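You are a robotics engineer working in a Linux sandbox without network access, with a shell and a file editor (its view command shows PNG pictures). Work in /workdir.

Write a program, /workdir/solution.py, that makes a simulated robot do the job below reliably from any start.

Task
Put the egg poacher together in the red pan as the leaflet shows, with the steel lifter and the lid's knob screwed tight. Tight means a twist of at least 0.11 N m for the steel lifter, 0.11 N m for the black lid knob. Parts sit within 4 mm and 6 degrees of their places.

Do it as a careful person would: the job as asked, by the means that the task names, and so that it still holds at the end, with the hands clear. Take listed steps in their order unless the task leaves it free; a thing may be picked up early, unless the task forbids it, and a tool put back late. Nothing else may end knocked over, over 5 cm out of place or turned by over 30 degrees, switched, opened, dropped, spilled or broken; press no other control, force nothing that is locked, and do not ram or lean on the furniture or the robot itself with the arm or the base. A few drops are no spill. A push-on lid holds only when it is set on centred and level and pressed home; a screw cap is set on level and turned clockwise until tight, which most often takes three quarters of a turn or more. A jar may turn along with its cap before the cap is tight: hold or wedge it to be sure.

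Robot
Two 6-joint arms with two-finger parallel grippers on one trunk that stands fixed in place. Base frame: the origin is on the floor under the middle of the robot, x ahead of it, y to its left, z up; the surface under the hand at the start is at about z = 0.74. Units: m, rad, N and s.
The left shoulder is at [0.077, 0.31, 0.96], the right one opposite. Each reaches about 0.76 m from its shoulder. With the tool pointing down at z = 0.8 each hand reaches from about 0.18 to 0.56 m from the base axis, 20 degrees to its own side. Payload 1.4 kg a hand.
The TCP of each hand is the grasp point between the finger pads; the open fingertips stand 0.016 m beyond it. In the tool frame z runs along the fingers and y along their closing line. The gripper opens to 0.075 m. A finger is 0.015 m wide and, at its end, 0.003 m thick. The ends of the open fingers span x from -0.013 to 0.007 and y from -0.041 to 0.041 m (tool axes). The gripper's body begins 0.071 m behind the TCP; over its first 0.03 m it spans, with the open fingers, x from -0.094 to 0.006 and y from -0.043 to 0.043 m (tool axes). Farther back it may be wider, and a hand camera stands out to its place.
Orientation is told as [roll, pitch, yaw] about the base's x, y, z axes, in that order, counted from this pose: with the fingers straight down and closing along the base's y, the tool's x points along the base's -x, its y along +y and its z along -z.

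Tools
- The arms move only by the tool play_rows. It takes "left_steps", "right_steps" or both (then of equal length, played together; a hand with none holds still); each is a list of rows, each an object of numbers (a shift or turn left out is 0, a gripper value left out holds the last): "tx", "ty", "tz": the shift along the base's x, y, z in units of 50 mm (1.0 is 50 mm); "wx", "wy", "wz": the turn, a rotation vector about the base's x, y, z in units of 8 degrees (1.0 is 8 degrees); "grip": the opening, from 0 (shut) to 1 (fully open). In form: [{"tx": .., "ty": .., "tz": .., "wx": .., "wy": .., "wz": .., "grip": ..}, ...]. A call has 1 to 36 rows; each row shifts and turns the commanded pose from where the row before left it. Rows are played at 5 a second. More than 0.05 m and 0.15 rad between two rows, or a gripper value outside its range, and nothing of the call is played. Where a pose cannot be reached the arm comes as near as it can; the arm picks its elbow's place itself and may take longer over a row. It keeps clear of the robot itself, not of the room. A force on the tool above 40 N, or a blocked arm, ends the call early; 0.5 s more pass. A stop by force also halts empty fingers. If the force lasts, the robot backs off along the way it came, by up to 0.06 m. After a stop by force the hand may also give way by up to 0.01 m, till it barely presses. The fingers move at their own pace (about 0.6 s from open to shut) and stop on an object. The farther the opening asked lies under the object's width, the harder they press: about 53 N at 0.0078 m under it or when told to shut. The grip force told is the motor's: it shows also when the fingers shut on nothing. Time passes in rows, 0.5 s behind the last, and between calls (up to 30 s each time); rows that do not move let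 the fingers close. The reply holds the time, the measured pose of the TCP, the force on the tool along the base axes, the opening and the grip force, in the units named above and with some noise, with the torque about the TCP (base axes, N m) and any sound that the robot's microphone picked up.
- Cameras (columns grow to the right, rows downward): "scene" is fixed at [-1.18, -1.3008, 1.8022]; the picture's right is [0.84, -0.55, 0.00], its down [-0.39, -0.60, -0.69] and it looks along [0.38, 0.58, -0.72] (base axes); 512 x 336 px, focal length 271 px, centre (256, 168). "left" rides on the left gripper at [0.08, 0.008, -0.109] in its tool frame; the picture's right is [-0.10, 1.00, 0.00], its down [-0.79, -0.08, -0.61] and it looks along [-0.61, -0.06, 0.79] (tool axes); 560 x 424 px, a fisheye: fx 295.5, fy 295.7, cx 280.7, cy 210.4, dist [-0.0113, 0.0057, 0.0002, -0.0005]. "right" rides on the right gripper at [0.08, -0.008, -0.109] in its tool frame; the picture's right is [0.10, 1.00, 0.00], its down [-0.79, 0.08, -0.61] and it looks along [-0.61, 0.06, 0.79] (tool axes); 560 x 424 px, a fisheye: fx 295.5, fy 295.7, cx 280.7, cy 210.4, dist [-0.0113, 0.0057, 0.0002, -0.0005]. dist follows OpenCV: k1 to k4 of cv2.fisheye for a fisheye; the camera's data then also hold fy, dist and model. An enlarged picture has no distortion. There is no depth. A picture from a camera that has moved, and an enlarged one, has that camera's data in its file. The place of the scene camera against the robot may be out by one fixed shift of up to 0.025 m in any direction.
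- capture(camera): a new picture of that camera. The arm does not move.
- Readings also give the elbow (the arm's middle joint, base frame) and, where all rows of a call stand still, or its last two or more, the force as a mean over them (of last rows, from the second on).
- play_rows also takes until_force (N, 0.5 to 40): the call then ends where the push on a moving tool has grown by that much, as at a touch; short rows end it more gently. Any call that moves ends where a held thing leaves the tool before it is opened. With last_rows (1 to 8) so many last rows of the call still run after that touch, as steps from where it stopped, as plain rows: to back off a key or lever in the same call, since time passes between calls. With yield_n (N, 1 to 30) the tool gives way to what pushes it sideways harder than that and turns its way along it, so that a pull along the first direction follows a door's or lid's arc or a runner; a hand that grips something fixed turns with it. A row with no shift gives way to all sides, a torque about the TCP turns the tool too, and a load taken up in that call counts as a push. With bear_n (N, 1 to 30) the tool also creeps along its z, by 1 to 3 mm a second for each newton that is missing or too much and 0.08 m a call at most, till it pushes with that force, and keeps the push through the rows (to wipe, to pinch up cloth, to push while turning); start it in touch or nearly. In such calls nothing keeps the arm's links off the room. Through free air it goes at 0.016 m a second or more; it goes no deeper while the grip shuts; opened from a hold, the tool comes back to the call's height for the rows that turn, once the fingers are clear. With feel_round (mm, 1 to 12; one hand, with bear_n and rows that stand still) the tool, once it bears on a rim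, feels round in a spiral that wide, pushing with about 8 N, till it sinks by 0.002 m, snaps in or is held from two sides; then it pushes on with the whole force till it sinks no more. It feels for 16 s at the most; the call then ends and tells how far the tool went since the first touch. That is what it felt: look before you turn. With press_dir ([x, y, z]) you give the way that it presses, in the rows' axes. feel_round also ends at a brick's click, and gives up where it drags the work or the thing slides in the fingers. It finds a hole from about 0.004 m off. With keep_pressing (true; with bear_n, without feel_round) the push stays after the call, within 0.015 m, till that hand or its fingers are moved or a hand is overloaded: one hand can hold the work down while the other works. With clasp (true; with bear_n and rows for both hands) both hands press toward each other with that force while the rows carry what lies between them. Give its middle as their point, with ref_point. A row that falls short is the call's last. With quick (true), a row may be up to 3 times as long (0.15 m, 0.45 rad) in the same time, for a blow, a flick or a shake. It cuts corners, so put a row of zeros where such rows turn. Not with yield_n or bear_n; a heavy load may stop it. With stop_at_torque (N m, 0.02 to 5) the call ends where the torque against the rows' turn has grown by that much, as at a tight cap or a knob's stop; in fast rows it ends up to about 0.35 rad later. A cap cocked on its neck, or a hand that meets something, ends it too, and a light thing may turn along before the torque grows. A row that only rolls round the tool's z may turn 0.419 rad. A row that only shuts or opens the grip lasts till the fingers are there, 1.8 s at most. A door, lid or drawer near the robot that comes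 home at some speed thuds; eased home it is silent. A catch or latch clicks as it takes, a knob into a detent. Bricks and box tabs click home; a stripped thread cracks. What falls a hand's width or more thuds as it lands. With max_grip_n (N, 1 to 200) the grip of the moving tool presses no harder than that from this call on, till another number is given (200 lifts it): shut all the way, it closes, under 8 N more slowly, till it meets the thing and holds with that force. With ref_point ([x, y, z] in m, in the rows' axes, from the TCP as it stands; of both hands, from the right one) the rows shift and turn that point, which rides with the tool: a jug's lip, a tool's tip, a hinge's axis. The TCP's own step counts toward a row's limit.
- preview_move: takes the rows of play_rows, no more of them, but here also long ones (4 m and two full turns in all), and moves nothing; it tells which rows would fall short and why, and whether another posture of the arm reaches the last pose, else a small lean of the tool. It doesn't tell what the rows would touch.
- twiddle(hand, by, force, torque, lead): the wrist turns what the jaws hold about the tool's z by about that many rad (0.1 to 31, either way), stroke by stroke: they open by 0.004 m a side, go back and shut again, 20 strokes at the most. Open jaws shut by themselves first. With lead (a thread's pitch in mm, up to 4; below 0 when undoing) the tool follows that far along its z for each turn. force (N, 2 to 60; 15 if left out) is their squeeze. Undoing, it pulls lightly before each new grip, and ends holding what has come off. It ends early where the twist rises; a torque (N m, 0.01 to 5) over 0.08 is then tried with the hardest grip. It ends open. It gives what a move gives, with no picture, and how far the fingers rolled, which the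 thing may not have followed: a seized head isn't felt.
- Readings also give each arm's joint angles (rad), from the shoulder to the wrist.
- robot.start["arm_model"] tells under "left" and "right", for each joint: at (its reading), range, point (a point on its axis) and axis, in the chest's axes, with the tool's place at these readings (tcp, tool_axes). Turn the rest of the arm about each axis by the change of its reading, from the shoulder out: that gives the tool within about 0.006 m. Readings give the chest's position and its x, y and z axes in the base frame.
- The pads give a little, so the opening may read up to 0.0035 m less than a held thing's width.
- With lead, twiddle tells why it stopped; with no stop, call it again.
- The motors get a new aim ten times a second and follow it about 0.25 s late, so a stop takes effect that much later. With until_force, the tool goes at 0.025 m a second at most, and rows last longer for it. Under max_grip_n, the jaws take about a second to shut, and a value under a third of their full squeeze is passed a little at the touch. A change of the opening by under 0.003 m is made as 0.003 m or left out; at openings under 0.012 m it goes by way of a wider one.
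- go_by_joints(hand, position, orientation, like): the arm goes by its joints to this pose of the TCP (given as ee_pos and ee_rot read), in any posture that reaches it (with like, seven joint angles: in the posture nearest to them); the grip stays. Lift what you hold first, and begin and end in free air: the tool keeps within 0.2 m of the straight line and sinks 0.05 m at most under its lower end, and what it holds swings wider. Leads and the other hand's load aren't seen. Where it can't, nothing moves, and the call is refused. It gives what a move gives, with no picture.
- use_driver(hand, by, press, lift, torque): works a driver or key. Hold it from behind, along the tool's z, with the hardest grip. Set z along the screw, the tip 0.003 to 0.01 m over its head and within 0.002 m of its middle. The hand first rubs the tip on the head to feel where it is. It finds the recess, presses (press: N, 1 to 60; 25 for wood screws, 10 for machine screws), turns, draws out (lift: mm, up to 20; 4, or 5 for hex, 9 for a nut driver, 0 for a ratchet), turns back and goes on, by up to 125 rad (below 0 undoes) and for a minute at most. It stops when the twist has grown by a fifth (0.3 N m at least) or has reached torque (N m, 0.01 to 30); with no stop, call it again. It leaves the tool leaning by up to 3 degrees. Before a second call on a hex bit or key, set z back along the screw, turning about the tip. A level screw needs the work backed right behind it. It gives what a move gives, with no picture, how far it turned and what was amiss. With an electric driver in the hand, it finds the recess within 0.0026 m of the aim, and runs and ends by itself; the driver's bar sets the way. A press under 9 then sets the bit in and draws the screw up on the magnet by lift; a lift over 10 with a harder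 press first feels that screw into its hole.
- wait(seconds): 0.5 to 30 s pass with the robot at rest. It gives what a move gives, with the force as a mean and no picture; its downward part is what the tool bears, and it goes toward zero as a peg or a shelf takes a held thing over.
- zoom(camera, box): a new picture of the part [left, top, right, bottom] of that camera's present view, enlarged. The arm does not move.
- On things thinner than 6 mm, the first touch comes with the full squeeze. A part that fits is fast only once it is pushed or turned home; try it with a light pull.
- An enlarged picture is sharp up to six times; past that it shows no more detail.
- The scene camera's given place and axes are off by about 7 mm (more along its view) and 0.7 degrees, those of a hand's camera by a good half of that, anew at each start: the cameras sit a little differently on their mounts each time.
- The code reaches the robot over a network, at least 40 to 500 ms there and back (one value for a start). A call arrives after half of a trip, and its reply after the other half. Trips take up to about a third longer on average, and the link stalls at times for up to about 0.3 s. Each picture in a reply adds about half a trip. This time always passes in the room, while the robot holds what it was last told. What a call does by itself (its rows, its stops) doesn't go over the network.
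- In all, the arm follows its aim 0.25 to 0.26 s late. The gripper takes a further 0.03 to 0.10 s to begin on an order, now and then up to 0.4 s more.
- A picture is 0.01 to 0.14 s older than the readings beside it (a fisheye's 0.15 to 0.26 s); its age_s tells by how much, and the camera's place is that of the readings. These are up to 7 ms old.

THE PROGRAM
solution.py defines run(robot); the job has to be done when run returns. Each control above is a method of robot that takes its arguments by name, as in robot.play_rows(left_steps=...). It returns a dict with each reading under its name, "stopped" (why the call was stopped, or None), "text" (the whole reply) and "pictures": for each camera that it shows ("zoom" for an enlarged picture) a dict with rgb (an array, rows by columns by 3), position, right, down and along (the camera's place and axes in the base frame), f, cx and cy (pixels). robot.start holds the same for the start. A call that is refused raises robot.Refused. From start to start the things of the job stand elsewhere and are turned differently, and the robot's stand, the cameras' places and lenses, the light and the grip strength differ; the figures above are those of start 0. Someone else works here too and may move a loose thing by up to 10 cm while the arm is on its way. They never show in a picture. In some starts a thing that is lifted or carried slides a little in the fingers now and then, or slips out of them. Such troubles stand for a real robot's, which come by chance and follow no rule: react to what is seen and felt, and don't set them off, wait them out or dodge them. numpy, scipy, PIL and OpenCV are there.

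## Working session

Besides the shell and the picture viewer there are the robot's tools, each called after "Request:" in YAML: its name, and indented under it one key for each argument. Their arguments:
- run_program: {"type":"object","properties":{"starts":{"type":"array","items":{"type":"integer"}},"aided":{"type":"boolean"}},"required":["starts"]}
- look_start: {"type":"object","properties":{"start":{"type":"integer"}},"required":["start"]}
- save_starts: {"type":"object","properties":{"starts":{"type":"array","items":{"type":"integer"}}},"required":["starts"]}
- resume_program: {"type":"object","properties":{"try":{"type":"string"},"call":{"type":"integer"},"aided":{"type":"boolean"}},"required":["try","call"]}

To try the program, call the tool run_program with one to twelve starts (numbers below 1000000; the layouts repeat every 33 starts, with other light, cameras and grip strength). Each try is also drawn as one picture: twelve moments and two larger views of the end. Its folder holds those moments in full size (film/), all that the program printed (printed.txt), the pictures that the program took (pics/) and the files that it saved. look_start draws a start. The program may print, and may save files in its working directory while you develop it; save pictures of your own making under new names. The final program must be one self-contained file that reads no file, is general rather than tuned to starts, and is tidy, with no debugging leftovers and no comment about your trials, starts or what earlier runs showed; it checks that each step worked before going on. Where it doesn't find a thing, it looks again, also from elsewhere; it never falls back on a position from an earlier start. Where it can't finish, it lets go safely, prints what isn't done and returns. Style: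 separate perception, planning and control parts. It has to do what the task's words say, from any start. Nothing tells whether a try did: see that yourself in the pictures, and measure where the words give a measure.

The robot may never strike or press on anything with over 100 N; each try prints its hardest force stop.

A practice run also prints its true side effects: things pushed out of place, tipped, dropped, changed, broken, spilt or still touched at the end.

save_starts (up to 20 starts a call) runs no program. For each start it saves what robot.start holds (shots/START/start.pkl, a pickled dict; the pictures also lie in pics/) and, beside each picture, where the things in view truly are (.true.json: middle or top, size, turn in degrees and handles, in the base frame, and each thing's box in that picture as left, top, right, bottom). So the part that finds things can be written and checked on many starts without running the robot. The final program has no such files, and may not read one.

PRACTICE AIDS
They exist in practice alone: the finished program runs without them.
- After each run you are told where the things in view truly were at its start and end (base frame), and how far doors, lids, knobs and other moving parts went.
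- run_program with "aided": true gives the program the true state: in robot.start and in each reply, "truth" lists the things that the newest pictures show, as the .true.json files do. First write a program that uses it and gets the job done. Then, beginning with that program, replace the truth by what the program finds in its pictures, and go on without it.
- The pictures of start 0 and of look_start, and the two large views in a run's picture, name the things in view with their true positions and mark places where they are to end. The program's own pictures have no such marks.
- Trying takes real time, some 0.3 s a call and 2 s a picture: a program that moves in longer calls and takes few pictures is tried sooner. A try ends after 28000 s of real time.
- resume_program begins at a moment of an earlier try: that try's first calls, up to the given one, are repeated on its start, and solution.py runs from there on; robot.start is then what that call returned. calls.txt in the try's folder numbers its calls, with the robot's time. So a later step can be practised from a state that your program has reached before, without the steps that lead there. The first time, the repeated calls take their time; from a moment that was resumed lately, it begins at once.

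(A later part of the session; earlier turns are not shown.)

```bash
cd /workdir; cat src/e_find.py src/e_world.py
```

```text
# ---- Finding things on the table -----------------------------------------------------

MAP_STEP = 2 * MM
MAP = level_grid(MAP_STEP, (0.0, 0.9), (-0.7, 0.84))


def map_cells(points):
    """The rows and columns of the map under these points."""
    cells = np.rint((points[..., :2] - MAP[0, 0, :2]) / MAP_STEP).astype(int)
    return tuple(np.moveaxis(np.clip(cells, 0, np.array(MAP.shape[:2]) - 1), -1, 0))


def pooled(views, z, feature, hiders=(), area=None, kind=np.float32):
    """A map of a feature of the pictures on the level z, within an area: its mean over those that see each spot."""
    total, count = np.zeros(MAP.shape[:2], kind), np.full(MAP.shape[:2], 0.5, np.float32)
    for view in views:
        window = tuple(slice(*ends) for ends in map_cells(view.eye + np.array([[-0.45], [0.45]])))
        image, valid = top_view(view, MAP[window] + z * Z, hiders)
        valid = erode(valid, 5) & (True if area is None else area[window])
        total[window] += feature(image, valid) * valid
        count[window] += valid
    return total / count


def busyness(image, valid):
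    """Large where edges of several directions lie close together, as on a small thing."""
    squares = squared_slopes(image) * valid
    edges = squares / np.sqrt(abs(squares) + 0.1)
    return blur(abs(edges), 4) - np.hypot(blur(edges.real, 4), blur(edges.imag, 4))


def peaks(response, count, spacing):
    """The cells of the highest local maxima of a map."""
    cells = np.argwhere((response == ndimage.maximum_filter(response, int(spacing / MAP_STEP))) & (response > 0))
    return cells[np.argsort(-response[tuple(cells.T)])[:count]]


def trace_guesses(shape, views, height, levels, yaws, allowed):
    """Upright poses at which the edges on the table match those that a large thing has at one height."""
    points, tangents = shape.outline(np.eye(4), 3 * Z)
    level = (abs(points[:, 2] - height) < 2 * MM) & (abs(tangents[:, 2]) < 0.1)
    guesses = []
    for z in levels:
        edges = fft.fft2(pooled(views, z + height, edginess, kind=np.complex64))
        best, best_yaw = np.zeros((2, *MAP.shape[:2]), np.float32)
        for yaw in yaws:
            trace = np.zeros(MAP.shape[:2], np.complex64)
            cells = np.rint(transform(spin(Z, yaw), points[level])[:, :2] / MAP_STEP).astype(int)
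            trace[tuple(cells.T)] = -np.exp(2j * (heading(tangents[level]) + yaw))
            response = blur(fft.ifft2(edges * fft.fft2(trace).conj()).real, 1)
            best_yaw[response > best] = yaw
            best = np.maximum(best, response)
        guesses += [shift(MAP[i, j] + z * Z) @ spin(Z, best_yaw[i, j]) for i, j in peaks(best * allowed, 3, 0.05)]
    return guesses


def views_of(shape, pose, views, others, count=5):
    """The nearest views that show a thing's middle."""
    if len(views) == 1:
        return views
    centre = shape.centre(pose)[None]
    showing = [view for view in views if shape.large and view.sees(transform(pose, shape.sparse)).mean() > 0.4
               or view.sees(centre)[0] and not any(o.shape.hides(o.pose, centre, view.eye)[0] for o in others)]
    return sorted(showing, key=lambda view: length(view.eye - centre[0]))[:count]


def scan(shape, pose, views, offsets, count=2, spacing=5 * MM):
    """The few offsets of a pose at which a thing's outline best runs along the pictures' edges: merits and poses."""
    merits, found = np.zeros(len(offsets)), []
    for view in views:
        points, tangents = (array[::1 + len(array) // 50] for array in shape.outline(pose, view.eye))
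        _, normals = view.edge_pixels(points, tangents)
        doubled = np.c_[normals[:, 1] ** 2 - normals[:, 0] ** 2, 2 * normals.prod(1)]
        merits += (sample(view.edges, view.project(points + offsets[:, None])) * doubled).sum(-1).mean(-1)
    for _ in range(count):
        best = offsets[merits.argmax()]
        found.append((merits.max(), shift(best) @ pose))
        merits[length((offsets - best)[:, :2]) <= spacing] = -np.inf
    return found


def spot_guesses(shape, spot, views):
    """The poses at rest near a spot on the ground that best match the pictures' edges, some for each tilt."""
    steps, guesses = np.arange(-20, 21, 2), []
    offsets = lattice(steps, steps, (0, 5, 10) if len(views) > 1 else (5,)) * MM
    for lean in shape.tilts:
        poses = shape.resting(spot, spin(Z, around(1 + int(19.5 * np.sin(lean)))) @ spin(Y, lean))
        found = [entry for pose in poses for entry in scan(shape, pose, views, offsets)]
        guesses += best_of(found, 1 + len(found) // (3 + 4 * len(views)) * 2)
    return guesses


def leanings(spacing, steepest):
    """Turns that lean an axis in all directions, about evenly spaced; the arguments are in degrees."""
    leans = np.arange(0, steepest + 1, spacing) * DEG
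    return np.concatenate([spin(Z, around(1 + int(360 * np.sin(lean) / spacing))) @ spin(Y, lean) for lean in leans])


def lean_guesses(shape, centre):
    """The poses of a thing that leans anyhow with its middle about at a point."""
    middles = raised(shift(centre), np.array([[-10], [-2], [6]]) * MM)
    return np.concatenate(middles @ leanings(20, 180) @ shift(-shape.middle))


def fall_guesses(shape, spot, heights, views):
    """Poses that match the pictures' edges, of a thing that leans anyhow on whatever is round a spot, in groups."""
    steps, found, groups = np.arange(-84, 85, 4 if shape.large else 3), [], []
    offsets = lattice(steps, steps, [0]) * MM
    heights, (rows, columns) = cv2.dilate(heights, np.ones((3, 3))), map_cells(spot + offsets)
    for pose in shape.resting(spot, leanings(5, 40) if shape.large else leanings(22.5, 180)):
        points = transform(pose, shape.sparse[::7])
        across = np.rint((points - spot)[:, :2] / MAP_STEP).astype(int)
        cells = (rows[:, None] + across[:, 0]) * MAP.shape[1] + columns[:, None] + across[:, 1]
        offsets[:, 2] = (heights.take(cells, mode="clip") - points[:, 2]).max(1) - 1 * MM
        found += scan(shape, pose, views, offsets, 5, 12 * MM)
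    poses = np.array(best_of(found, len(found)))
    while len(poses) and len(groups) < (5 if shape in SCREWS else 2):
        near = length((shape.centre(poses) - shape.centre(poses[0]))[:, :2]) < shape.radius
        groups.append(poses[near][:8 if shape in SCREWS else 20])
        poses = poses[~near]
    return groups


def slide_guesses(shape, pose, tool):
    """The poses that a held thing may have slid or swung to between the fingers."""
    slides = lattice(np.arange(-6, 7) * (7.5 if shape.large else 15) * DEG, np.arange(2 if shape.large else 4) * 6 * MM)
    pads = tool @ shift(PAD)
    return list(shift(np.outer(-slides[:, 1], Z)) @ pads @ spin(Y, slides[:, 0]) @ inverse(pads) @ pose)


def best_spin(shape, pose, views, others, limit):
    """The pose turned about its own axis, within a limit, if its marks are clearly better found so."""
    options, fine = [], np.arange(-2, 3) * 1.2 * DEG
    for angle in wrap(np.arange(0, shape.period, 6 * DEG), shape.period) if shape.marks and limit else ():
        if abs(angle) <= limit:
            evidence = Evidence(shape, pose @ spin(Z, angle), views, 8 * MM, others, marks_only=True)
            surplus = evidence.surplus(np.outer(fine, np.r_[0, 0, 0, axis_of(pose)]))
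            options.append((surplus.max(), angle + fine[surplus.argmax()]) if angle else (surplus.max() + 4, 0.0))
    return pose @ spin(Z, best_of(options, 1)[0]) if options else pose


def best_fit(shape, guesses, views, others, spin_limit=np.pi):
    """The best pose that comes of several rough guesses, other than that of a known thing, and its score."""
    spread, rough, fine = np.repeat([5 * MM, min(12 * DEG, 8 * MM / shape.radius)], 3), [], [(None, 0)]
    for pose in guesses:
        pose, score = fit(shape, pose, views_of(shape, pose, views, others), spread, others, (8 * MM, 4 * MM))
        if not any(o.shape is shape and length(o.centre - shape.centre(pose)) < 8 * MM for o in others):
            rough.append((score, pose))
    tried = []
    for pose in best_of(rough, 3):
        if not any(apart(pose, p) < 4 * MM and axis_of(pose) @ axis_of(p) > 0.99 for p in tried):
            tried.append(pose)
            showing = views_of(shape, pose, views, others)
            pose = best_spin(shape, pose, showing, others, spin_limit)
            fine.append(fit(shape, pose, showing, spread, others, (4 * MM, 2 * MM)))
    return max(fine, key=lambda entry: entry[1])


# ---- What is known of the table ------------------------------------------------------

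SEEN_WELL, SURE = 0.45, 0.6  # scores of a fit: enough where a thing is expected, and enough anywhere

# How far a thing may be from its expected pose: along x, y and z, and turned about them.
ROUGHLY, AT_REST, HELD = np.array([(5, 5, 5, 6, 6, 6), (3, 3, 1.2, 1, 1, 3), (1, 1, 1, 1.5, 1.5, 1.5)]) * np.repeat([MM, DEG], 3)


@dataclass(eq=False)
class Thing:
    shape: Shape
    pose: np.ndarray = None  # None while it isn't found
    former: np.ndarray = None  # where it was before it got lost
    candidates: list = field(default_factory=list)  # poses that need a closer look

    @property
    def centre(self):
        return self.shape.centre(self.pose)


def shadow(points, margin=0.0):
    """The cells of the map under a convex body."""
    mask = np.zeros(MAP.shape[:2], np.uint8)
    cv2.fillConvexPoly(mask, cv2.convexHull(np.int32(np.stack(map_cells(points)[::-1], -1))), 1)
    return dilate(mask > 0, 1 + 2 * int(margin / MAP_STEP))


def piled(heights, points):
    """A map of heights with some points added."""
    heights = heights.copy()
    np.maximum.at(heights, map_cells(points), points[:, 2])
    return heights


def cloud_of(thing):
    return transform(thing.pose, thing.shape.cloud)


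def spun_like(shape, pose, reference):
    """Among the poses at which a thing looks the same, the one nearest to a reference."""
    turn = yaw_of(inverse(pose) @ reference)
    return pose @ spin(Z, turn - wrap(turn, shape.period) if shape.period else turn)


class World:
    """The things of the job and the ground that they lie on."""

    def __init__(self):
        self.pan, self.leaflet, self.plate, self.lid, self.knob, self.lifter = (
            Thing(shape) for shape in (PAN, LEAFLET, PLATE, LID, KNOB, LIFTER))
        self.boards, self.cups = [Thing(BOARD) for _ in range(2)], [Thing(CUP) for _ in range(4)]
        self.things = [self.pan, self.leaflet, *self.boards, self.plate, self.lid, *self.cups, self.knob, self.lifter]
        self.assembly = {self.pan: np.eye(4)}  # what is put together so far, with its pose in the pan's frame
        self.table = self.cloth = self.rack = np.zeros(MAP.shape[:2], bool)

    def known(self, *but):
        return [t for t in self.things if t.pose is not None and t.shape is not BOARD and t not in but]

    def loose(self, *but):
        """The things that may be moved, each by itself."""
        return [t for t in self.things if t.shape not in (BOARD, LEAFLET) and t not in but
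                and (t is self.pan or t not in self.assembly)]

    def on_pan(self, thing):
        """Whether a loose thing lies in the pan or on top of it."""
        return length((cloud_of(thing) - self.pan.centre)[:, :2]).min() < 75 * MM

    def mount(self, thing, pose):
        self.assembly[thing], thing.pose = inverse(self.pan.pose) @ pose, pose

    def lose(self, thing, former):
        thing.former = former
        for member in self.assembly if thing is self.pan else [thing]:
            member.pose = None

    def move(self, thing, pose):
        """Notes a thing's pose. What is put together moves as one, but the plate may turn in the pan."""
        if thing not in self.assembly:
            thing.pose = pose
            return
        pan = levelled(pose) if thing is self.pan else shift(place_of(pose) - place_of(thing.pose)) @ self.pan.pose
        turn = spin(Z, yaw_of(pose) - yaw_of(thing.pose) if thing is self.plate else 0.0)
        for member, local in self.assembly.items():
            self.assembly[member] = local if member is self.pan else turn @ local
            member.pose = pan @ self.assembly[member]

    def ground(self):
        """The height of the table and the boards, over the map."""
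        ground = np.full(MAP.shape[:2], TABLE_Z, np.float32)
        for board in self.boards:
            if board.pose is not None:
                ground[shadow(cloud_of(board))] = TABLE_Z + 10 * MM
        return ground

    def heights(self, *but):
        """The height of everything but some things, over the map."""
        heights = self.ground() + 9 * MM * self.rack + 45 * MM * self.cloth
        return functools.reduce(piled, map(cloud_of, self.known(*but)), heights)

    def looks(self, thing, views):
        """The shape that a thing shows in some views.

        The rims of the cups that are in count as part of the plate. So they do of the pan,
        in place of its handles, unless both of those are in sight to tell how it is turned.
        """
        rims = [Lathe(CUP_RIM, 5, inverse(thing.pose) @ cup.pose) for cup in self.cups
                if cup in self.assembly and thing in (self.pan, self.plate)]
        if thing is self.pan and not any(view.sees(transform(thing.pose, HANDLES)).all() for view in views):
            return Shape(PAN.name, PAN.solids[:1] + rims)
        return Shape(PLATE.name, PLATE.solids + rims) if rims and thing is self.plate else thing.shape

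    def fit(self, thing, views, spread, pose=None):
        """The thing's pose near where it is expected, and the score of that."""
        limit = np.minimum(spread, np.repeat([1, 2 * spread[0] / thing.shape.radius], 3))
        reaches, pose = np.geomspace(2.4 * spread[0], 1.5 * MM, 3), thing.pose if pose is None else pose
        return fit(self.looks(thing, views), pose, views, limit, self.known(thing), reaches)

    def grounded(self, thing, eye):
        """The pose of a small part, whose distance is hard to see, slid along the line of sight onto the ground."""
        points, ray = cloud_of(thing), thing.centre - eye
        gap = (points[:, 2] - self.ground()[map_cells(points)]).min()
        return shift(-ray / ray[2] * gap * (thing.shape in SCREWS and abs(gap) < 8 * MM)) @ thing.pose

    def measure(self, thing, view, spread):
        """A thing's pose in one picture and its score: the expected pose refined, unless another fits clearly better."""
        shape, others = self.looks(thing, [view]), self.known(thing)
        pose, score = self.fit(thing, [view], spread, self.grounded(thing, view.eye) if spread is AT_REST else None)
        limit = 0 if spread is HELD else np.pi if thing.shape is CUP else 45 * DEG
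        guesses = [best_spin(shape, thing.pose, [view], others, limit)]
        if spread is HELD and score < SURE:
            guesses = slide_guesses(thing.shape, thing.pose, view.tool)
        other, rival = best_fit(shape, guesses, [view], others, limit)
        if rival > score + 0.03 + 8 / (len(shape.outline(pose, view.eye)[0]) + 1):
            return spun_like(thing.shape, other, thing.pose), rival
        return pose, score

    def map_all(self, views):
        """Finds the table's top by its wood, cloth by its red checks, and all things."""
        wood = erode(pooled(views, TABLE_Z, wooden) > 0.45, 7)
        labels, _ = ndimage.label(wood)
        sizes = np.bincount(labels.ravel())[labels]
        self.table = shadow(MAP[wood & (sizes * MAP_STEP ** 2 > 0.012)])
        for thing in self.things[:2]:
            self.search(thing, views)
        red = pooled(views, TABLE_Z + 0.015, reddish, self.known()) > 0.2
        for thing in self.things[2:6]:
            self.search(thing, views)
        self.cloth = dilate(red, 29) & self.table
        for thing in self.things[:6]:
            if thing.pose is not None:
                self.cloth &= ~shadow(cloud_of(thing), 0.04 * (thing in self.things[:2]))
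        for thing in self.things[6:]:
            self.search(thing, views)
        if self.plate.pose is not None:
            self.rack = shadow(cloud_of(self.plate))

    def free_for(self, shape):
        """The cells of the map at which the middle of a thing may lie."""
        free = dilate(self.table, 31) & ~self.cloth
        for other in self.things:
            if other.pose is not None and (other.shape is not BOARD or shape is BOARD):
                free &= ~shadow(cloud_of(other), 0.1 * (shape is BOARD))
        return free

    def guesses(self, thing, views):
        """Rough poses at which a thing may lie, in groups by their spot, and how much each spot stands out."""
        shape, free, grounds = thing.shape, self.free_for(thing.shape), TABLE_Z + np.array([0, 10, 20]) * MM
        traces = {PAN: (RIM, grounds[:1], [0], free),
                  LEAFLET: (0, grounds[:1], np.arange(-30, 30, 1.5) * DEG, erode(self.table, 61)),
                  BOARD: (10 * MM, grounds[:1], np.arange(-45, 45, 2) * DEG, free),
                  PLATE: (PLATE_TOP, grounds, np.arange(0, 90, 10) * DEG, free),
                  LID: (10 * MM, grounds[:2], [0], free)}
        if thing.former is not None:
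            yield [thing.former], 1
        if shape in traces:
            yield trace_guesses(shape, views, *traces[shape]), 1
        else:
            feature, count, area = (yellowish, 2, None) if shape is CUP else (busyness, 9, self.table & ~self.cloth)
            response = blur(pooled(views, TABLE_Z + shape.middle[2] + 2 * MM, feature, self.known(), area), 4) * free
            for i, j in peaks(response, count, 0.04):
                spot = MAP[i, j] + TABLE_Z * Z
                showing = views_of(shape, shape.resting(spot, np.eye(4)), views, self.known())
                yield spot_guesses(shape, spot, showing), response[i, j] / response.max()
        if thing.former is not None and thing is not self.pan:
            spot, showing = shape.centre(thing.former), views_of(shape, thing.former, views, (), count=8)
            for view in showing:
                view.discount([other for other in self.things if other.pose is not None])
            if shape is CUP and self.plate in self.assembly:
                yield self.plate.pose @ CUP_SEATS, 1
            for group in fall_guesses(shape, np.r_[spot[:2], TABLE_Z + 0.03], self.heights(self.leaflet), showing):
                yield group, 1

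    def search(self, thing, views):
        """Looks for a thing where it was and all over the table; unless it is sure, the candidates are kept."""
        found = []
        for guesses, weight in self.guesses(thing, views):
            pose, score = best_fit(thing.shape, guesses, views, self.known())
            found += [(score + 0.2 * weight, pose)] * int(score > 0.18)
            if score > SURE + 0.1:
                break
        thing.candidates = [] if any(merit > SURE + 0.15 for merit, _ in found) else best_of(found, 9)
        for pose in best_of(found, 1):
            self.move(thing, pose if thing.former is None or thing is not self.pan else spun_like(PAN, pose, thing.former))
        return max([merit for merit, _ in found], default=0)

    def refind(self, thing, view):
        """Finds how a part lies that is about where it was thought, from an enlarged picture."""
        shape, guesses = thing.shape, [thing.pose]
        if shape.large:
            guesses += list(shift(np.outer([-0.01, 0.01], unit(thing.centre - view.eye))) @ thing.pose)
        elif self.fit(thing, [view], ROUGHLY)[1] < 0.75:
            guesses += spot_guesses(shape, np.r_[thing.centre[:2], cloud_of(thing)[:, 2].min() - 5 * MM], [view])
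        pose, score = best_fit(shape, guesses, [view], self.known(thing))
        if score < SURE and (shape is CUP or shape in SCREWS and self.on_pan(thing)):
            other, rival = best_fit(shape, lean_guesses(shape, thing.centre), [view], self.known(thing))
            pose, score = (other, rival) if rival > SURE else (pose, 0 if shape is CUP else score)  # a cup shows clearly
        if score >= SEEN_WELL:
            self.move(thing, spun_like(shape, pose, thing.pose))
            self.move(thing, self.measure(thing, view, AT_REST)[0])
        return score

    def update(self, views, *but):
        """Checks that the loose things are where they were, and looks for those that aren't."""
        missing, doubtful = [thing for thing in self.loose(*but) if thing.pose is None], []
        for thing in missing:
            self.search(thing, views)
        for thing in self.loose(*but, *missing):
            showing = views_of(thing.shape, thing.pose, views, self.known(thing))
            pose, score = self.fit(thing, showing, ROUGHLY)
            if score > SURE:
                self.move(thing, pose)
            elif len(showing) > 1:
                doubtful.append(thing)
        for thing in doubtful:
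            self.lose(thing, thing.pose)
        for thing in self.loose(*but):
            if thing in doubtful or doubtful and thing.pose is None:
                self.search(thing, views)

    def doubted(self, view, *but):
        """The loose things near the hand that a view ought to show, but doesn't."""
        doubted = []
        for thing in self.loose(*but):
            if thing.pose is not None and apart(thing.pose, view.tool) < 0.13 + thing.shape.radius:
                points, _ = thing.shape.outline(thing.pose, view.eye)
                hidden = [other.shape.hides(other.pose, points, view.eye) for other in self.known(thing)]
                if (view.sees(points) & ~np.any(hidden, 0)).mean() > 0.6 and self.fit(thing, [view], ROUGHLY)[1] < 0.4:
                    doubted.append(thing)
        return doubted
```

```bash
cd /workdir; cat src/f_plan.py
```

```text
# ======================================================================================
# Planning
# ======================================================================================

def finger_points(opening):
    """Points on the lower part of both fingers, in the tool frame."""
    points = []
    for z in np.r_[16:-9:-4, -9:-41:-7.7]:
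        near, far, thick = (np.interp(-z, -FINGER[:, 0], FINGER[:, k]) for k in (1, 2, 3))
        across = np.linspace(near, far, 5 if z > -10 else 8)
        points.append(lattice(across, np.outer((1, -1), opening / 2 / MM + np.array([0, thick])).ravel(), (z,)))
    return np.vstack(points) * MM


def body_points(opening):
    """Points on the rest of the hand: the fingers' heels, the body, the camera and the wrist."""
    wide = max(45, opening / 2 / MM + 25)
    blocks = (((-46, -wide, -54), (8, wide, -42)), ((-94, -wide, -100), (9, wide, -54)),
              ((-94, -68, -170), (9, 68, -100)), ((10, -20, -135), (90, 20, -102)), ((90, -20, -135), (102, 20, -116)), ((-90, -45, -215), (2, 45, -170)))
    return np.vstack([Block(low, high, 20).surface(22 * MM) for low, high in blocks])


class Relief:
    """How high things stand over each cell of the map."""

    def __init__(self, heights):
        self.heights, self._widened = heights.astype(np.float32), {}

    def clearance(self, poses, points, margin):
        """For each pose, how far its points stay above everything that lies within a margin of them."""
        if margin not in self._widened:
            size = 1 + 2 * round(margin / MAP_STEP)
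            disc = cv2.getStructuringElement(cv2.MORPH_ELLIPSE, (size + 2, size + 2))[1:-1, 1:-1]
            self._widened[margin] = cv2.dilate(self.heights, disc.copy())
        gaps, points = [np.zeros(0)], np.float32(np.c_[points, np.ones(len(points))].T)
        cells = np.float32((poses[:, :2] - MAP[0, 0, :2, None] * np.eye(4)[3]) / MAP_STEP)
        for k in range(0, len(poses), 500):
            rows, columns, z = (np.float32(part[k:k + 500]) @ points for part in (cells[:, 0], cells[:, 1], poses[:, 2]))
            below = cv2.remap(self._widened[margin], columns, rows, cv2.INTER_NEAREST, borderMode=cv2.BORDER_REPLICATE)
            gaps.append((z - below).min(-1))
        return np.concatenate(gaps)


def strain(q):
    """A cost for joint angles that are awkward for the arm."""
    return 25 * (np.clip(q[:, 2], 1.2, 2.4) - q[:, 2]) ** 2 + q[:, 4] ** 2 + 0.3 * q[:, 5] ** 2


def route(model, heights, start, goal, points):
    """Joint angles that take the tool from the angles start to the pose goal, as low as is safe for its points.

    The way rises over what stands below it in ramps of 45 degrees.
    """
    relief, end = Relief(heights), model.nearest_joints(goal, 0.75)
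    line = model.tool(np.linspace(start, end, 40))
    altitudes = np.minimum(line[:, 2, 3], line[[0, -1], 2, 3].max())
    ramps = np.maximum(apart(line[:, None], line) - 15 * MM, 0)
    for _ in range(30):
        across = model.nearest_joints(raised(line, altitudes - line[:, 2, 3]), 0.75)
        lacking = 16 * MM - relief.clearance(model.tool(across), points, 20 * MM)
        if lacking.max() < 1 * MM:
            return np.r_[np.linspace(start, across[0], 8), across, np.linspace(across[-1], end, 8)]
        needed = np.minimum(altitudes + np.minimum(lacking, 0.02), 1.12) * (lacking > 0)
        altitudes = np.maximum(altitudes, (needed - ramps).max(1))
    raise Mishap("there is no free way for the hand")


def plan_view(world, thing, models, lenses, random):
    """The side and the tool pose from which a hand's camera has a good view of the whole of a thing."""
    points, relief, options = transform(thing.pose, 1.1 * thing.shape.sparse[::5]), Relief(world.heights()), []
    yaw, pitch, distance, row = lattice(np.arange(-120, 121, 15) * DEG, np.arange(-20, 51, 10) * DEG,
                                        (0.2, 0.25, 0.3, 0.35), (-0.4, -0.25, -0.1)).T
    for side, lens in lenses.items():
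        model, turns = models[side], tool_pose(0 * Z, yaw, pitch)
        cameras = turns @ model.mount
        sight = np.einsum("nij,nj->ni", cameras[:, :3, :3], unit(Z + np.outer(row, Y)))
        tools = shift(thing.centre - sight * distance[:, None] - place_of(cameras)) @ turns
        q, shown = model.joints(tools), lens.sees(transform(lens.tool @ inverse(tools), points)).mean(1)
        cost = 15 * np.sqrt(1 - shown) + 8 * distance + 6 * (np.arccos(-sight[:, 2]) - 20 * DEG) ** 2 + strain(q) \
            + 0.4 * random.random(len(q))
        hand = np.r_[finger_points(FULL_OPENING), body_points(FULL_OPENING)]
        cost[(leeway(q) < 0.1) | (q[:, 2] < 0.8) | (tools[:, 0, 3] < 0.22)
             | (relief.clearance(tools, hand, 20 * MM) < 30 * MM)] = np.inf
        options.append((cost.min(), side, tools[cost.argmin()]))
    cost, side, tool = min(options, key=lambda option: option[0])
    if not np.isfinite(cost):
        raise Mishap(f"no camera gets near the {thing.shape.name}")
    return side, tool


# ---- Grasps --------------------------------------------------------------------------

def tips_at(r, z):
    """The pads' place, for each pitch, that keeps the fingertips at a height."""
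    return lambda pitch: np.outer(z + 5 * np.cos(pitch) + 7.4 * abs(np.sin(pitch)), Z) + r * X


def pads_at(z):
    return lambda pitch: np.outer(np.full(len(pitch), z), Z)


def pads_past(z):
    """The pads' place, for each pitch, that takes a head at z deep between the fingers, upright or lying."""
    def pads(pitch):
        depth = np.interp(abs(pitch), np.array([40, 45, 60, 90, 120]) * DEG, (9, 0, 0, 3, 0))
        return z * Z + depth * (np.sin(pitch) * X - np.cos(pitch) * Z)
    return pads


class Grip:
    """A way to hold a part, given in mm and degrees, with its tool poses in the part's frame.

    The poses have a row for each pitch and a column for each turn about the part's axis.
    A roll of 90 closes the fingers along that axis. The play is how far off centre the open
    fingers can come down on the part as it lies on its side.
    """

    def __init__(self, pads, width, opening, force, pitches, turns=range(0, 360, 15), roll=0, play=5.5, cost=0.0):
        self.width, self.opening, self.play = width * MM, opening * MM, play * MM
        self.force, self.cost = force, cost
        pitches, turns = np.array(pitches)[:, None] * DEG, np.array(turns) * DEG
        self.poses = shift(pads(pitches)[:, None] * MM) @ spin(Z, turns) @ spin(X, roll * DEG) @ tool_pose(0 * Z, 0, pitches)
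        self.fingers, self.body = finger_points(self.opening), body_points(self.opening)

    def holds(self, opening):
        return abs(opening - self.width) < 2.5 * MM + 0.12 * self.width


ANY_PITCH, FROM_ABOVE, FROM_BELOW = range(-180, 180, 5), range(-30, 51, 5), np.r_[-180:-115:5, 120:180:5]
GRIPS = {
    PLATE: [Grip(tips_at(0, 4.1), 4.5, 22, 200, FROM_ABOVE)],
    LID: [Grip(tips_at(0, 31), 4.5, 22, 200, FROM_ABOVE)],
    LIFTER: [Grip(pads_past(25), 22.5, 38, 200, ANY_PITCH, play=8.5),
             Grip(pads_at(8), 16.5, 31, 200, FROM_BELOW, cost=2),
             Grip(pads_at(17), 32.5, 47, 200, [0], range(0, 360, 5), roll=90, cost=2)],
    KNOB: [Grip(pads_past(27), 38, 55, 200, ANY_PITCH, play=8.5),
           Grip(pads_at(8), 22, 35, 200, FROM_BELOW, cost=1),
           Grip(pads_at(17), 32.5, 53, 30, [0], range(0, 360, 5), roll=90, cost=4)],
    CUP: [Grip(tips_at(25.5, 32.5), 15, 27, 20, FROM_ABOVE, turns=(0, 180)),
          Grip(pads_at(28), 63, 75, 10, range(-180, 180, 5), range(0, 360, 10), cost=8),
          Grip(pads_at(12), 49, 75, 10, FROM_BELOW, cost=8)],
}
HOVER = 35 * MM
STROKE_STEP = 5 * DEG


def backed_off(tools, distance):
    """The tool poses moved upward without a shift along the fingers' closing line."""
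    closing = tools[..., :3, 1]
    return shift(distance * unit(Z - closing * closing[..., 2:])) @ tools


def upright_frame(shape, pose):
    """The pose, for a round part turned about its axis so that its y lies level."""
    axis = axis_of(pose)
    return pose if shape.period else shift(place_of(pose)) @ spin(Z, heading(axis)) @ spin(Y, tilt(pose))


class Rater:
    """Rates tool poses by how easily an arm reaches them and by how much room the hand has there."""

    def __init__(self, heights, models):
        beside_trunk = (abs(MAP[..., 1]) < 0.4) * np.select([MAP[..., 0] < 0.12, MAP[..., 0] < 0.15], [1.1, 0.86])
        self.relief, self.models = Relief(np.maximum(heights, beside_trunk)), models

    def rate(self, side, grip, tools, graze=np.inf):
        """The cost of each of an array of tool poses; infinite where it can't be used.

        graze is the cost of fingers that come so close to something that they may touch it.
        """
        costs = np.full(tools.shape[:-2], np.inf)
        index = np.argwhere((tools[..., 2, 2] < -np.cos(56 * DEG)) & (abs(tools[..., 2, 1]) < np.sin(32 * DEG)))
        q = self.models[side].joints(tools[tuple(index.T)])
        reached = (leeway(q) > 0.1) & (q[:, 2] > 0.68)
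        index, q = index[reached], q[reached]
        poses = tools[tuple(index.T)]
        cost = strain(q) + grip.cost + 4 * (1 + poses[:, 2, 2]) + 8 * poses[:, 2, 1] ** 2
        hover = backed_off(poses, HOVER)
        q = self.models[side].joints(hover)
        cost[(leeway(q) < 0.07) | (q[:, 2] < 0.55)] = np.inf
        for at, points, margin, gap, penalty in (
                (poses, grip.fingers, 2, 1, graze), (poses, grip.fingers, 0, -1, np.inf),
                (poses, grip.body, 12, 3, graze), (poses, grip.body, 6, 1, np.inf), (hover, grip.fingers, 4, 1, np.inf),
                (poses, grip.fingers, 4, 1, 3), (poses, grip.fingers, 8, 1, 1), (poses, grip.body, 20, 10, 1.5)):
            left = np.flatnonzero(np.isfinite(cost))
            cost[left[self.relief.clearance(at[left], points, margin * MM) < gap * MM]] += penalty
        costs[tuple(index.T)] = cost
        return costs


# ---- From where a part lies to where it belongs --------------------------------------

@dataclass(eq=False)
class Place:
    """Where a part can be set down: on a base, relative to that, or else on the table."""
    local: np.ndarray
    hover: float = 15 * MM  # how far above it the part is still free of everything
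    base: Thing = None
    cost: float = 0.0
    fall: float = 0.0  # how far above it the part is let go
    thread: float = 0.0  # how far down the part is screwed from there

    @property
    def pose(self):
        return self.local if self.base is None else levelled(self.base.pose) @ self.local

    @property
    def release(self):
        return raised(self.pose, self.fall)


HOP = 8  # the cost of picking a part up once more
GRAZE = 100  # the cost of a grasp at which the hand may touch something else
LENIENCE = np.r_[[0 * Z], circle(around(4)) + Z] * 1.2 * MM  # a part in the hand may go where it all but fits


def stopovers(world, thing, random):
    """Random places on free, flat ground, at which a part can be left to take it again otherwise."""
    shape, ground = thing.shape, world.ground()
    flat = (cv2.morphologyEx(ground, cv2.MORPH_GRADIENT, np.ones((3, 3))) < 3 * MM) & erode(world.table, 21)
    free = (world.heights(thing) - ground < 3 * MM) & (length((MAP - world.pan.centre)[..., :2]) > 0.09)
    flat, free, inside = (ndimage.distance_transform_edt(mask, MAP_STEP) for mask in (flat, free, world.table))
    near = np.minimum(*(length((MAP - base)[..., :2]) for base in ARM_BASE.values())) < 0.55
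    cells = np.argwhere((flat > 0.7 * shape.radius + 15 * MM) & (free > shape.radius + 15 * MM) & near)
    places = []
    for i, j in random.permutation(cells)[:{PLATE: 60, LID: 120}.get(shape, 300)]:
        lean = 0 if random.random() < 0.55 or len(shape.tilts) == 1 else shape.tilts[1]
        pose = shape.resting(MAP[i, j] + ground[i, j] * Z, spin(Z, random.uniform(0, 2 * np.pi)) @ spin(Y, lean))
        risk = 3 * (lean > 0) + 3 * np.exp((shape.radius - free[i, j]) / 0.033) + 10 * np.exp(-inside[i, j] / 0.1)
        places.append(Place(pose, cost=8 * (apart(pose, thing.pose) + apart(pose, world.pan.pose)) + risk))
    return places


class Planner:
    """Chooses the grasps and stopovers that bring a part to one of its goals at the least cost."""

    def __init__(self, world, thing, goals, models, random, whim=0.0):
        self.world, self.thing, self.shape, self.goals = world, thing, thing.shape, goals
        self.random, self.whim = random.integers(1 << 30), whim
        self.rater = Rater(world.heights(thing), models)
        self.places = goals + stopovers(world, thing, random)
        self.releases = np.array([place.release for place in self.places])
        self.ways = list(itertools.product(SIDES, GRIPS[thing.shape]))
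        at = {way: self._pooled(self._place_costs(*way, way[1].poses)) for way in self.ways}
        self.rest = np.array([place.cost if place in goals else np.inf for place in self.places])
        for _ in range(5):
            self.onward = {way: (at[way] + self.rest[:, None, None]).min(0) for way in self.ways}
            from_there = np.min([(at[way] + self.onward[way]).min((1, 2)) for way in self.ways], 0)
            self.rest[len(goals):] = (HOP + from_there + [place.cost for place in self.places])[len(goals):]

    def _pooled(self, costs):
        """For a round part, the turn about its axis is free each time."""
        return costs if self.shape.period else costs.min(-1, keepdims=True)

    def _place_costs(self, side, grip, grasps):
        """The cost of each grasp at each place; a screw is set on its stud with the hand about upright."""
        batches = np.array_split(self.releases[:, None, None], 1 + len(self.places) * grasps.size // 2_000_000)
        costs = np.concatenate([self.rater.rate(side, grip, releases @ grasps) for releases in batches])
        pitch = np.arctan2(-grasps[..., 2, 0], -grasps[..., 2, 2])
        threaded = [place.thread > 0 for place in self.places]
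        costs[threaded] += np.where(abs(pitch - 13 * DEG) < 26 * DEG, 8 * (pitch - 20 * DEG) ** 2, np.inf)
        return costs

    def grasp(self, heights=None):
        """The best way to pick the part up: its cost, the side, the grip and the tool pose in the part's frame.

        With heights, it is for surroundings that are changed so.
        """
        pose, rater = self.thing.pose, self.rater if heights is None else Rater(heights, self.rater.models)
        frame, options, random = upright_frame(self.shape, pose), [], np.random.default_rng(self.random)
        sunk = np.clip(-Relief(self.world.ground()).clearance(frame[None], self.shape.sparse, 0)[0], 0, 3 * MM)
        lying = self.shape in SCREWS and np.sin(tilt(pose)) > 0.9
        changes = lattice((0, 10, -10, 20, -20), (0, 4.5, -4.5), (0, 1, -1)) if lying else [(0, 0, 0)]
        for (side, grip), (skew, along, across) in itertools.product(self.ways, changes):
            pads = shift(place_of(frame @ grip.poses @ shift(PAD)))
            tools = pads @ spin(Z, skew * DEG) @ inverse(pads) @ frame @ grip.poses @ shift(across * grip.play * Y)
            tools = shift(along * MM * np.cross(Z, tools[..., :3, 1]) + sunk * Z) @ tools
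            costs = rater.rate(side, grip, tools, GRAZE) + self.onward[side, grip]
            costs += (skew / 5) ** 2 + 3 * abs(along) + 40 * abs(across)
            costs += self.whim * (random.random() + random.random(costs.shape[1]))
            best = np.unravel_index(costs.argmin(), costs.shape)
            options.append((costs[best], side, grip, inverse(pose) @ raised(tools[best], -sunk)))
        return min(options, key=lambda option: option[0])

    def placing(self, side, grip, held, aside=False):
        """The best place for the part as it sits in the hand, or the best stopover, and the tool pose there."""
        grasps = spin(Z, around(1 if self.shape.period else 36)[None]) @ inverse(held)
        if not self.shape.period:
            grasps = spin(Z, -heading(inverse(held)[:3, 1]) + np.pi / 2) @ grasps
        costs = self._place_costs(side, grip, shift(LENIENCE)[:, None] @ grasps).min(1)
        costs += np.minimum(self.rest, 1000)[:, None]
        costs[:len(self.goals) * aside] = np.inf
        if not np.isfinite(costs.min(initial=np.inf)):
            raise Mishap(f"there is no place for the {self.shape.name} as it is held")
        place, turn = np.unravel_index(costs.argmin(), costs.shape)
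        return self.places[place], self.releases[place] @ grasps[0, turn]


def plan_strokes(world, screw, models):
    """The side and the tool poses, in the screw's frame, of the best clockwise stroke on its head."""
    grip, rater, options = GRIPS[screw.shape][0], Rater(world.heights(screw), models), []
    pitches, turns = np.arange(0, 41, 5) * DEG, np.arange(0, 2 * np.pi - 1e-6, STROKE_STEP)
    grasps = tool_pose(place_of(grip.poses[0, 0] @ shift(PAD)), turns, pitches[:, None])
    for side in SIDES:
        costs = rater.rate(side, grip, shift(place_of(screw.pose)) @ grasps)
        for count in range(7, 30, 2):
            worst = ndimage.maximum_filter1d(costs, count, mode="wrap") + 120 / count
            pitch, turn = np.unravel_index(worst.argmin(), worst.shape)
            options.append((worst[pitch, turn], side, grasps[pitch, (turn + count // 2 - np.arange(count)) % len(turns)]))
    cost, side, stroke = min(options, key=lambda option: option[0])
    if not np.isfinite(cost):
        raise Mishap(f"no hand can turn the {screw.shape.name}")
    return side, stroke


def overhung(thing, pan):
    """Whether a part lies so close under the rim or a handle of a pan that it can't be lifted straight up."""
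    points = transform(pan, PAN.cloud[length(PAN.cloud[:, :2]) > 90 * MM])
    relief = Relief(piled(np.zeros(MAP.shape[:2]), points))
    return not thing.shape.large and relief.clearance(thing.pose[None], thing.shape.sparse, 4 * MM)[0] < -20 * MM


def plan_slide(planner, handle, slid):
    """How to slide the pan by a handle so that a part beside it can be taken: the cost, side, grasp and shift.

    Together with the shift by which it has been slid so far, the pan stays near its place.
    It may push small parts along, but nothing else.
    """
    world, models, grip = planner.world, planner.rater.models, GRIPS[handle.shape][0]
    here, there = Rater(world.heights(handle), models), Rater(world.heights(planner.thing, *world.assembly), models)
    firm = Relief(world.heights(*world.assembly, *world.cups, world.lifter, world.knob))
    tools, options = handle.pose @ grip.poses, [(np.inf, None, None, None)]
    for step in 30 * MM * circle(heading(world.pan.centre - planner.thing.centre) + np.arange(-90, 91, 15) * DEG):
        pan = shift(step) @ world.pan.pose
        gaps = [relief.clearance(pan[None], PAN.sparse, 4 * MM)[0] for relief in (firm, there.relief)]
        if length(slid + step) < 32 * MM and gaps[0] > -4 * MM and not overhung(planner.thing, pan):
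            after = planner.grasp(piled(there.relief.heights, transform(pan, PAN.cloud)))[0] + 30 * (gaps[1] < -4 * MM)
            for side in SIDES:
                costs = here.rate(side, grip, tools) + there.rate(side, grip, shift(step) @ tools) + after
                options.append((costs.min(), side, grip.poses.reshape(-1, 4, 4)[costs.argmin()], step))
    return min(options, key=lambda option: option[0])


def seats(world, thing):
    """The places where a part belongs. The screwed parts stop short of them, where their threads begin."""
    if thing is world.plate:
        turns = yaw_of(world.pan.pose) + around(4) - yaw_of(thing.pose)
        return [Place(shift(LEDGE * Z) @ spin(Z, a), 36 * MM, world.pan, abs(wrap(turn))) for a, turn in zip(around(4), turns)]
    if thing is world.lifter:
        return [Place(shift((PLATE_TOP + 7 * MM) * Z), 13 * MM, world.plate, thread=7 * MM)]
    if thing is world.lid:
        return [Place(shift((RIM - LID_LIP) * Z), 18 * MM, world.pan)]
    if thing is world.knob:
        return [Place(shift((LID_TOP + 3 * MM) * Z), 17 * MM, world.lid, thread=3 * MM)]
    places = [Place(seat, 35 * MM - fall, world.plate, cost, fall)
              for seat in CUP_SEATS for cost, fall in ((0, 0), (4, 9 * MM))]
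    taken = [cup.pose for cup in world.cups if cup in world.assembly and cup is not thing]
    return [place for place in places if all(apart(place.pose, pose) > 0.02 for pose in taken)]


def awkward_first(world, cup, models):
    """The holes that a cup held by its tab can hardly reach, if there are any: they need their neighbours empty."""
    places, rater, grip = seats(world, cup), Rater(world.heights(cup), models), GRIPS[CUP][0]
    easy = [p for p in places if min(rater.rate(side, grip, p.release @ grip.poses).min() for side in SIDES) < 9]
    return [p for p in places if all(apart(p.pose, other.pose) > 0.02 for other in easy)] or places
```

```bash
cd /workdir; cat src/g_control.py; sed -n 1,200p src/h_job.py
```

```text
# ======================================================================================
# Control
# ======================================================================================

ROW_KEYS = ("tx", "ty", "tz", "wx", "wy", "wz")
ROW_UNITS = np.repeat([0.05, 8 * DEG], 3)
ROWS_IN_A_CALL = 36


class Hand:
    """One arm with its gripper and camera, told where the tool is truly to go."""

    def __init__(self, robot, side):
        self.robot, self.side, self.reply = robot, side, robot.start
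        picture = robot.start["pictures"][side]
        self.model = ArmModel(side, inverse(self.read_pose) @ given_pose(picture))
        self.lens = View(picture, self.model, self.opening)
        self.push = 0.0  # the upward force that the arm is set to exert

    def reading(self, name):
        return np.array(self.reply[f"{self.side}_{name}"], float)

    @property
    def read_pose(self):
        turn = Rotation.from_euler("xyz", self.reading("ee_rot")).as_rotvec()
        return shift(self.reading("ee_pos")) @ rotate(turn) @ TOOL_DOWN

    @property
    def q(self):
        return joints_for(self.side, self.read_pose)

    @property
    def pose(self):
        return self.model.tool(self.q)

    @property
    def opening(self):
        return float(self.reading("grip_width"))

    @property
    def force(self):
        """The force on the tool beyond the one that it is set to bear."""
        return self.reading("ft_force") + self.push * Z

    def ask(self, control, **arguments):
        try:
            return control(**arguments)
        except self.robot.Refused as refusal:
            raise Mishap(f"the robot refused a call: {refusal}") from refusal

    def play(self, rows, **options):
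        """Plays rows; False if the torque asked for ended them. Any other early end is a mishap."""
        self.reply = self.ask(self.robot.play_rows, **{f"{self.side}_steps": rows}, **options)
        stopped = self.reply["stopped"]
        if stopped:
            self.push = 0.0
        if stopped and not ("stop_at_torque" in options and "torque grew" in stopped):
            raise Mishap(stopped)
        return not stopped

    def step(self, steps, opening=None, rest=1, **options):
        """Takes steps of the pose, a row for each, and rests for some rows."""
        rows = [dict(zip(ROW_KEYS, row)) for row in (np.reshape(steps, (-1, 6)) / ROW_UNITS).tolist()] + [{}] * rest
        if opening is not None:
            rows[0] = dict(rows[0], grip=opening / FULL_OPENING)
        return all(self.play(rows[k:k + ROWS_IN_A_CALL], **options) for k in range(0, len(rows), ROWS_IN_A_CALL))

    def _aims(self, q, push):
        return forward(self.side, q + give(self.side, q, push * Z))

    def follow(self, path, pace=0.04, **options):
        """Goes along a finely divided path of joint angles, easing in and out; pace is the longest row."""
        aims = self._aims(path, self.push)
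        steps = difference(aims[1:], aims[:-1])
        effort = np.maximum(length(steps[:, :3]) / pace, length(steps[:, 3:]) / min(0.13, 8 * pace))
        progress = np.r_[0, np.cumsum(effort + 1e-9)]
        count = int(progress[-1]) + 3
        speeds = np.minimum(np.minimum(np.arange(count), np.arange(count)[::-1]) + 1, 3)
        marks = np.r_[0, np.cumsum(speeds)] / speeds.sum() * progress[-1]
        aims = self._aims(np.stack([np.interp(marks, progress, joint) for joint in path.T], -1), self.push)
        return self.step(difference(aims[1:], aims[:-1]), **options)

    def glide(self, pose, pace=0.008, **options):
        """Goes to a pose in a straight line, or as near as the arm easily reaches."""
        line = nudged(self.pose, np.linspace(0, difference(pose, self.pose), 20))
        self.follow(np.r_[[self.q], self.model.nearest_joints(line[1:], 0.55)], pace, **options)

    def settle(self, pose, within=0.5 * MM):
        """Makes up for friction and sag till the tool rests at the pose, or bears on something."""
        for _ in range(8):
            miss = difference(pose, self.pose)
            level, height, turn = length(miss[:2]) > within, abs(miss[2]) > 2 * within, length(miss[3:]) > 0.6 * DEG
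            if not (level or height or turn) or length(self.force) > 4.5:
                break
            self.step([np.clip(miss * np.repeat([level, height, turn], [2, 1, 3]), -0.02, 0.02)])

    def approach(self, poses, within=0.5 * MM):
        """Goes from pose to pose, and comes to rest exactly at each; False if something holds it up."""
        for pose in poses:
            self.glide(pose)
            self.settle(pose, within)
            if self.pose[2, 3] - pose[2, 3] > 4 * MM and self.force[2] > 4.5:
                return False
        return True

    def withdraw(self, pose):
        """Goes up to a pose from where it presses on something, though the soft arm has to unbend first."""
        for _ in range(4):
            self.glide(pose, rest=2)
            if pose[2, 3] - self.pose[2, 3] < 4 * MM:
                break

    def drag(self, pose):
        """Goes to a pose against friction, and takes the strain off the soft arm there."""
        lag = np.zeros(6)
        for _ in range(3):
            self.glide(pose, pace=0.004, rest=2)
            lag += difference(pose, self.pose)
        self.step([-lag / 3] * 3, rest=2)

    def touch_down(self, pose):
        """Lowers what is held to a pose and leaves its weight there; returns how far above the pose it rests."""
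        self.glide(pose, pace=0.003)
        self.bear(-1.5)
        height = self.pose[2, 3] - pose[2, 3]
        self.bear(0.0)
        return height

    def bear(self, push):
        """Sets the soft arm to exert an upward force, with none sideways: to carry a weight or, below zero, to press."""
        change = difference(self._aims(self.q, push), self._aims(self.q, self.push))
        count = int(abs(push - self.push) / 3) + 1
        if push != self.push:
            self.push = push
            self.step([change / count] * count)

    def open_to(self, opening):
        self.play([{"grip": min(1.0, opening / FULL_OPENING)}])

    def squeeze(self, force):
        self.play([{"grip": 0.0}, {}, {}], max_grip_n=force)

    def capture(self):
        reply = self.ask(self.robot.capture, camera=self.side)
        return View(reply["pictures"][self.side], self.model, self.opening)

    def zoom_on(self, centre, radius):
        """An enlarged picture of a ball."""
        camera = self.pose @ self.model.mount
        size = np.array(self.lens.rgb.shape[1::-1])
        half = np.clip(self.lens.f * radius / length(centre - place_of(camera)), 47, size[1] // 2)
        middle = np.clip(self.lens.project(centre, camera), half, size - half)
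        box = [int(edge) for edge in np.r_[middle - half, middle + half]]
        reply = self.ask(self.robot.zoom, camera=self.side, box=box)
        return View(reply["pictures"]["zoom"], self.model, self.opening)


# ======================================================================================
# The job
# ======================================================================================

# Poses of the left hand, mirrored for the right: the pads' place, and yaw and pitch in degrees.
PARKED = (0.28, 0.44, 0.99, 10, 10)
VIEWPOINTS = ((0.36, 0.5, 0.97, 20, 10), (0.555, 0.42, 0.91, 15, 30), (0.525, 0.1, 0.91, -25, 25),
              (0.36, 0.1, 0.97, -100, 10), (0.36, 0.1, 0.97, -30, 10), (0.36, 0.1, 0.97, 40, 10),
              (0.35, 0.2, 0.91, 70, 25), (0.35, 0.2, 0.91, 70, -20), (0.355, 0.2, 0.89, 0, 30),
              (0.25, 0.28, 0.99, 0, -5))
DESCENT = np.array([HOVER, 14 * MM, 1 * MM])  # the heights at which the hand rests on its way to a grasp
PRESS = 10  # N, keeps the plate or the lid from turning along with its screw
TWIST = 0.18  # N m, well above the 0.11 N m that count as tight
MISHAPS_ALLOWED = 10  # in a row
ATTEMPTS_ALLOWED = 60  # at all steps together


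def mirrored(side, x, y, z, yaw, pitch):
    sign = 1 if side == "left" else -1
    return tool_pose((x, sign * y, z), sign * yaw * DEG, pitch * DEG)


@dataclass
class Load:
    hand: Hand
    grip: Grip
    thing: Thing
    held: np.ndarray  # the thing's pose in the tool frame

    @property
    def pose(self):
        return self.hand.pose @ self.held


class Job:
    def __init__(self, robot):
        self.hands = {side: Hand(robot, side) for side in SIDES}
        self.world, self.load, self.active = World(), None, None
        self.random, self.mishaps, self.slid = np.random.default_rng(0), 0, np.zeros(3)
        self.calibrated, self.squared, self.cups_checked, self.tight = False, False, False, set()

    @property
    def models(self):
        return {side: hand.model for side, hand in self.hands.items()}

    def carried(self, hand):
        return [self.load.thing] if self.load and self.load.hand is hand else []

    # ---- Moving and looking ----------------------------------------------------------

    def travel(self, hand, pose, opening=None):
        """Takes a hand to a pose over everything, and a load no higher than need be; the other hand makes room."""
        if self.active not in (None, hand):
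            self.park()
        self.active, carried = hand, self.carried(hand)
        widest = hand.opening if carried else FULL_OPENING
        points = [finger_points(hand.opening), finger_points(widest), body_points(widest)]
        points += [transform(self.load.held, thing.shape.sparse) for thing in carried]
        heights = np.maximum(self.world.heights(*carried), TABLE_Z + 0.05 * (not carried))
        path = route(hand.model, heights, hand.q, pose, np.vstack(points))
        hand.follow(path, pace=0.025 if carried else 0.04, opening=opening, rest=2)
        for thing in carried:
            thing.pose = self.load.pose

    def park(self):
        if self.active:
            self.travel(self.active, mirrored(self.active.side, *PARKED))
            self.active = None

    def survey(self):
        """Pictures of the table from all round by the hands that are free; after a mishap, from elsewhere."""
        views = []
        for side, hand in reversed(self.hands.items()):
            if not self.carried(hand):
                for viewpoint in VIEWPOINTS:
                    change = self.random.uniform((0, -0.03, 0, -20, 0), (0.02, 0.03, 0.02, 20, 5))
                    self.travel(hand, mirrored(side, *viewpoint + change * (self.mishaps > 0)), FULL_OPENING)
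                    views.append(hand.capture())
                balance(views[-len(VIEWPOINTS):])
        self.park()
        return views

    def get_bearings(self):
        """Calibrates both arms and finds everything on the table."""
        views = self.survey()
        models, misfit = calibrate(views, self.models)
        if misfit > 2 * MM:
            raise Mishap("the pictures don't agree well enough to calibrate the cameras")
        for side, hand in self.hands.items():
            hand.model = models[side]
        self.world = World()
        self.world.map_all(views)
        if self.mishaps < 2 and any(t.pose is None or t.candidates for t in (self.world.leaflet, *self.world.boards)):
            raise Mishap("the leaflet or a board isn't clearly seen")
        self.calibrated = True
        self.inspect_candidates()

    def look_round(self):
        """Finds anew where the loose things lie."""
        self.world.update(self.survey(), *[self.load.thing] if self.load else [])
        self.inspect_candidates()

    def look_at(self, thing):
        """Takes a free hand to where its camera shows a thing well, and returns that hand."""
        lenses = {side: hand.lens for side, hand in self.hands.items() if not self.carried(hand)}
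        side, tool = plan_view(self.world, thing, self.models, lenses, self.random)
        self.travel(self.hands[side], tool, FULL_OPENING)
        return self.hands[side]

    def inspect_candidates(self):
        """Takes a closer look at the things that a survey left in doubt."""
        for thing in self.world.loose():
            while thing.candidates:
                self.world.move(thing, thing.candidates.pop(0))
                if self.world.refind(thing, self.zoom_on(self.look_at(thing), thing, 25 * MM)) > SEEN_WELL + 0.03:
                    thing.candidates = []
                else:
                    self.world.lose(thing, thing.former)

    @staticmethod
    def zoom_on(hand, thing, margin):
        return hand.zoom_on(thing.centre, thing.shape.radius + margin)

    def measure(self, hand, thing, spread=AT_REST, view=None):
        """The thing's pose in an enlarged picture."""
        pose, score = self.world.measure(thing, view or self.zoom_on(hand, thing, 10 * MM), spread)
        if score < SEEN_WELL:
            raise Mishap(f"the {thing.shape.name} isn't where it was expected")
        return pose

    def check_surroundings(self, hand, *but):
        """Makes sure that nothing near the hand has been moved."""
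        for thing in self.world.doubted(hand.capture(), *but):
            self.world.move(thing, self.measure(hand, thing))

    # ---- Picking up and setting down -------------------------------------------------

    def planner(self, thing, goals):
        """A planner that, the more has gone wrong, is the more inclined to try other ways."""
        return Planner(self.world, thing, goals, self.models, self.random, np.clip(2.0 * self.mishaps - 2, 0, 8))

    def pick_up(self, planner):
        """Looks at a part from above the planned grasp, plans anew for how it is seen to lie, and takes it."""
        hand, thing = None, planner.thing
        for look in range(4):
            cost, side, grip, grasp = planner.grasp()
            if not np.isfinite(cost):
                raise Mishap(f"there is no way to take the {thing.shape.name}")
            hand, looked = self.hands[side], hand
            if hand is looked or look == 3:
                break
            self.travel(hand, raised(thing.pose @ grasp, 0.1), FULL_OPENING)
            self.check_surroundings(hand, thing)
            if self.world.refind(thing, self.zoom_on(hand, thing, 20 * MM)) < SEEN_WELL:
                raise Mishap(f"the {thing.shape.name} isn't where it was seen")
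        self.take_hold(hand, thing, grip, grasp)
        held = inverse(hand.pose) @ thing.pose
        self.load = Load(hand, grip, thing, shift(-thing.shape.centre(held) * Y) @ held)  # the fingers centre it
        hand.bear(thing.shape.weight)
        hand.glide(backed_off(thing.pose @ grasp, 20 * MM if thing.shape in SCREWS else HOVER), rest=2)
        self.measure_load()

    def take_hold(self, hand, thing, grip, grasp):
        """Shuts the fingers on a part, after a last look from just above it."""
        self.travel(hand, backed_off(thing.pose @ grasp, HOVER), grip.opening)
        self.world.move(thing, self.measure(hand, thing))
        hand.approach([backed_off(thing.pose @ grasp, distance) for distance in DESCENT])
        hand.squeeze(grip.force)
        if not grip.holds(hand.opening):
            raise Mishap(f"the fingers missed the {thing.shape.name}")

    def measure_load(self):
        """Finds how the part sits between the fingers."""
        hand, thing = self.load.hand, self.load.thing
        if not self.load.grip.holds(hand.opening):
            raise Mishap(f"the {thing.shape.name} has slipped")
        thing.pose = self.load.pose
        held = inverse(hand.pose) @ self.measure(hand, thing, HELD)
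        if self.load.grip is GRIPS[CUP][0]:  # the tab lies midway between the fingers, which tells the cup's turn best
            held = held @ spin(Z, -place_of(held @ shift(TAB))[1] / (TAB[0] * held[1, 1]))
        self.load.held = held
        thing.pose = self.load.pose

    def aim(self, place, tool):
        """The tool pose near a planned one that brings the part, as it is held now, to a place."""
        hand, thing = self.load.hand, self.load.thing
        self.measure_load()
        if place.base:
            self.world.move(place.base, self.measure(hand, place.base))
        return spun_like(thing.shape, place.release, tool @ self.load.held) @ inverse(self.load.held)

    def carry_over(self, planner, aside):
        """Carries the load over the best place for it; returns that and the tool pose there.

        If the load has slid in the fingers on the way, the plan is made anew.
        """
        hand, thing = self.load.hand, self.load.thing
        for _ in range(4):
```

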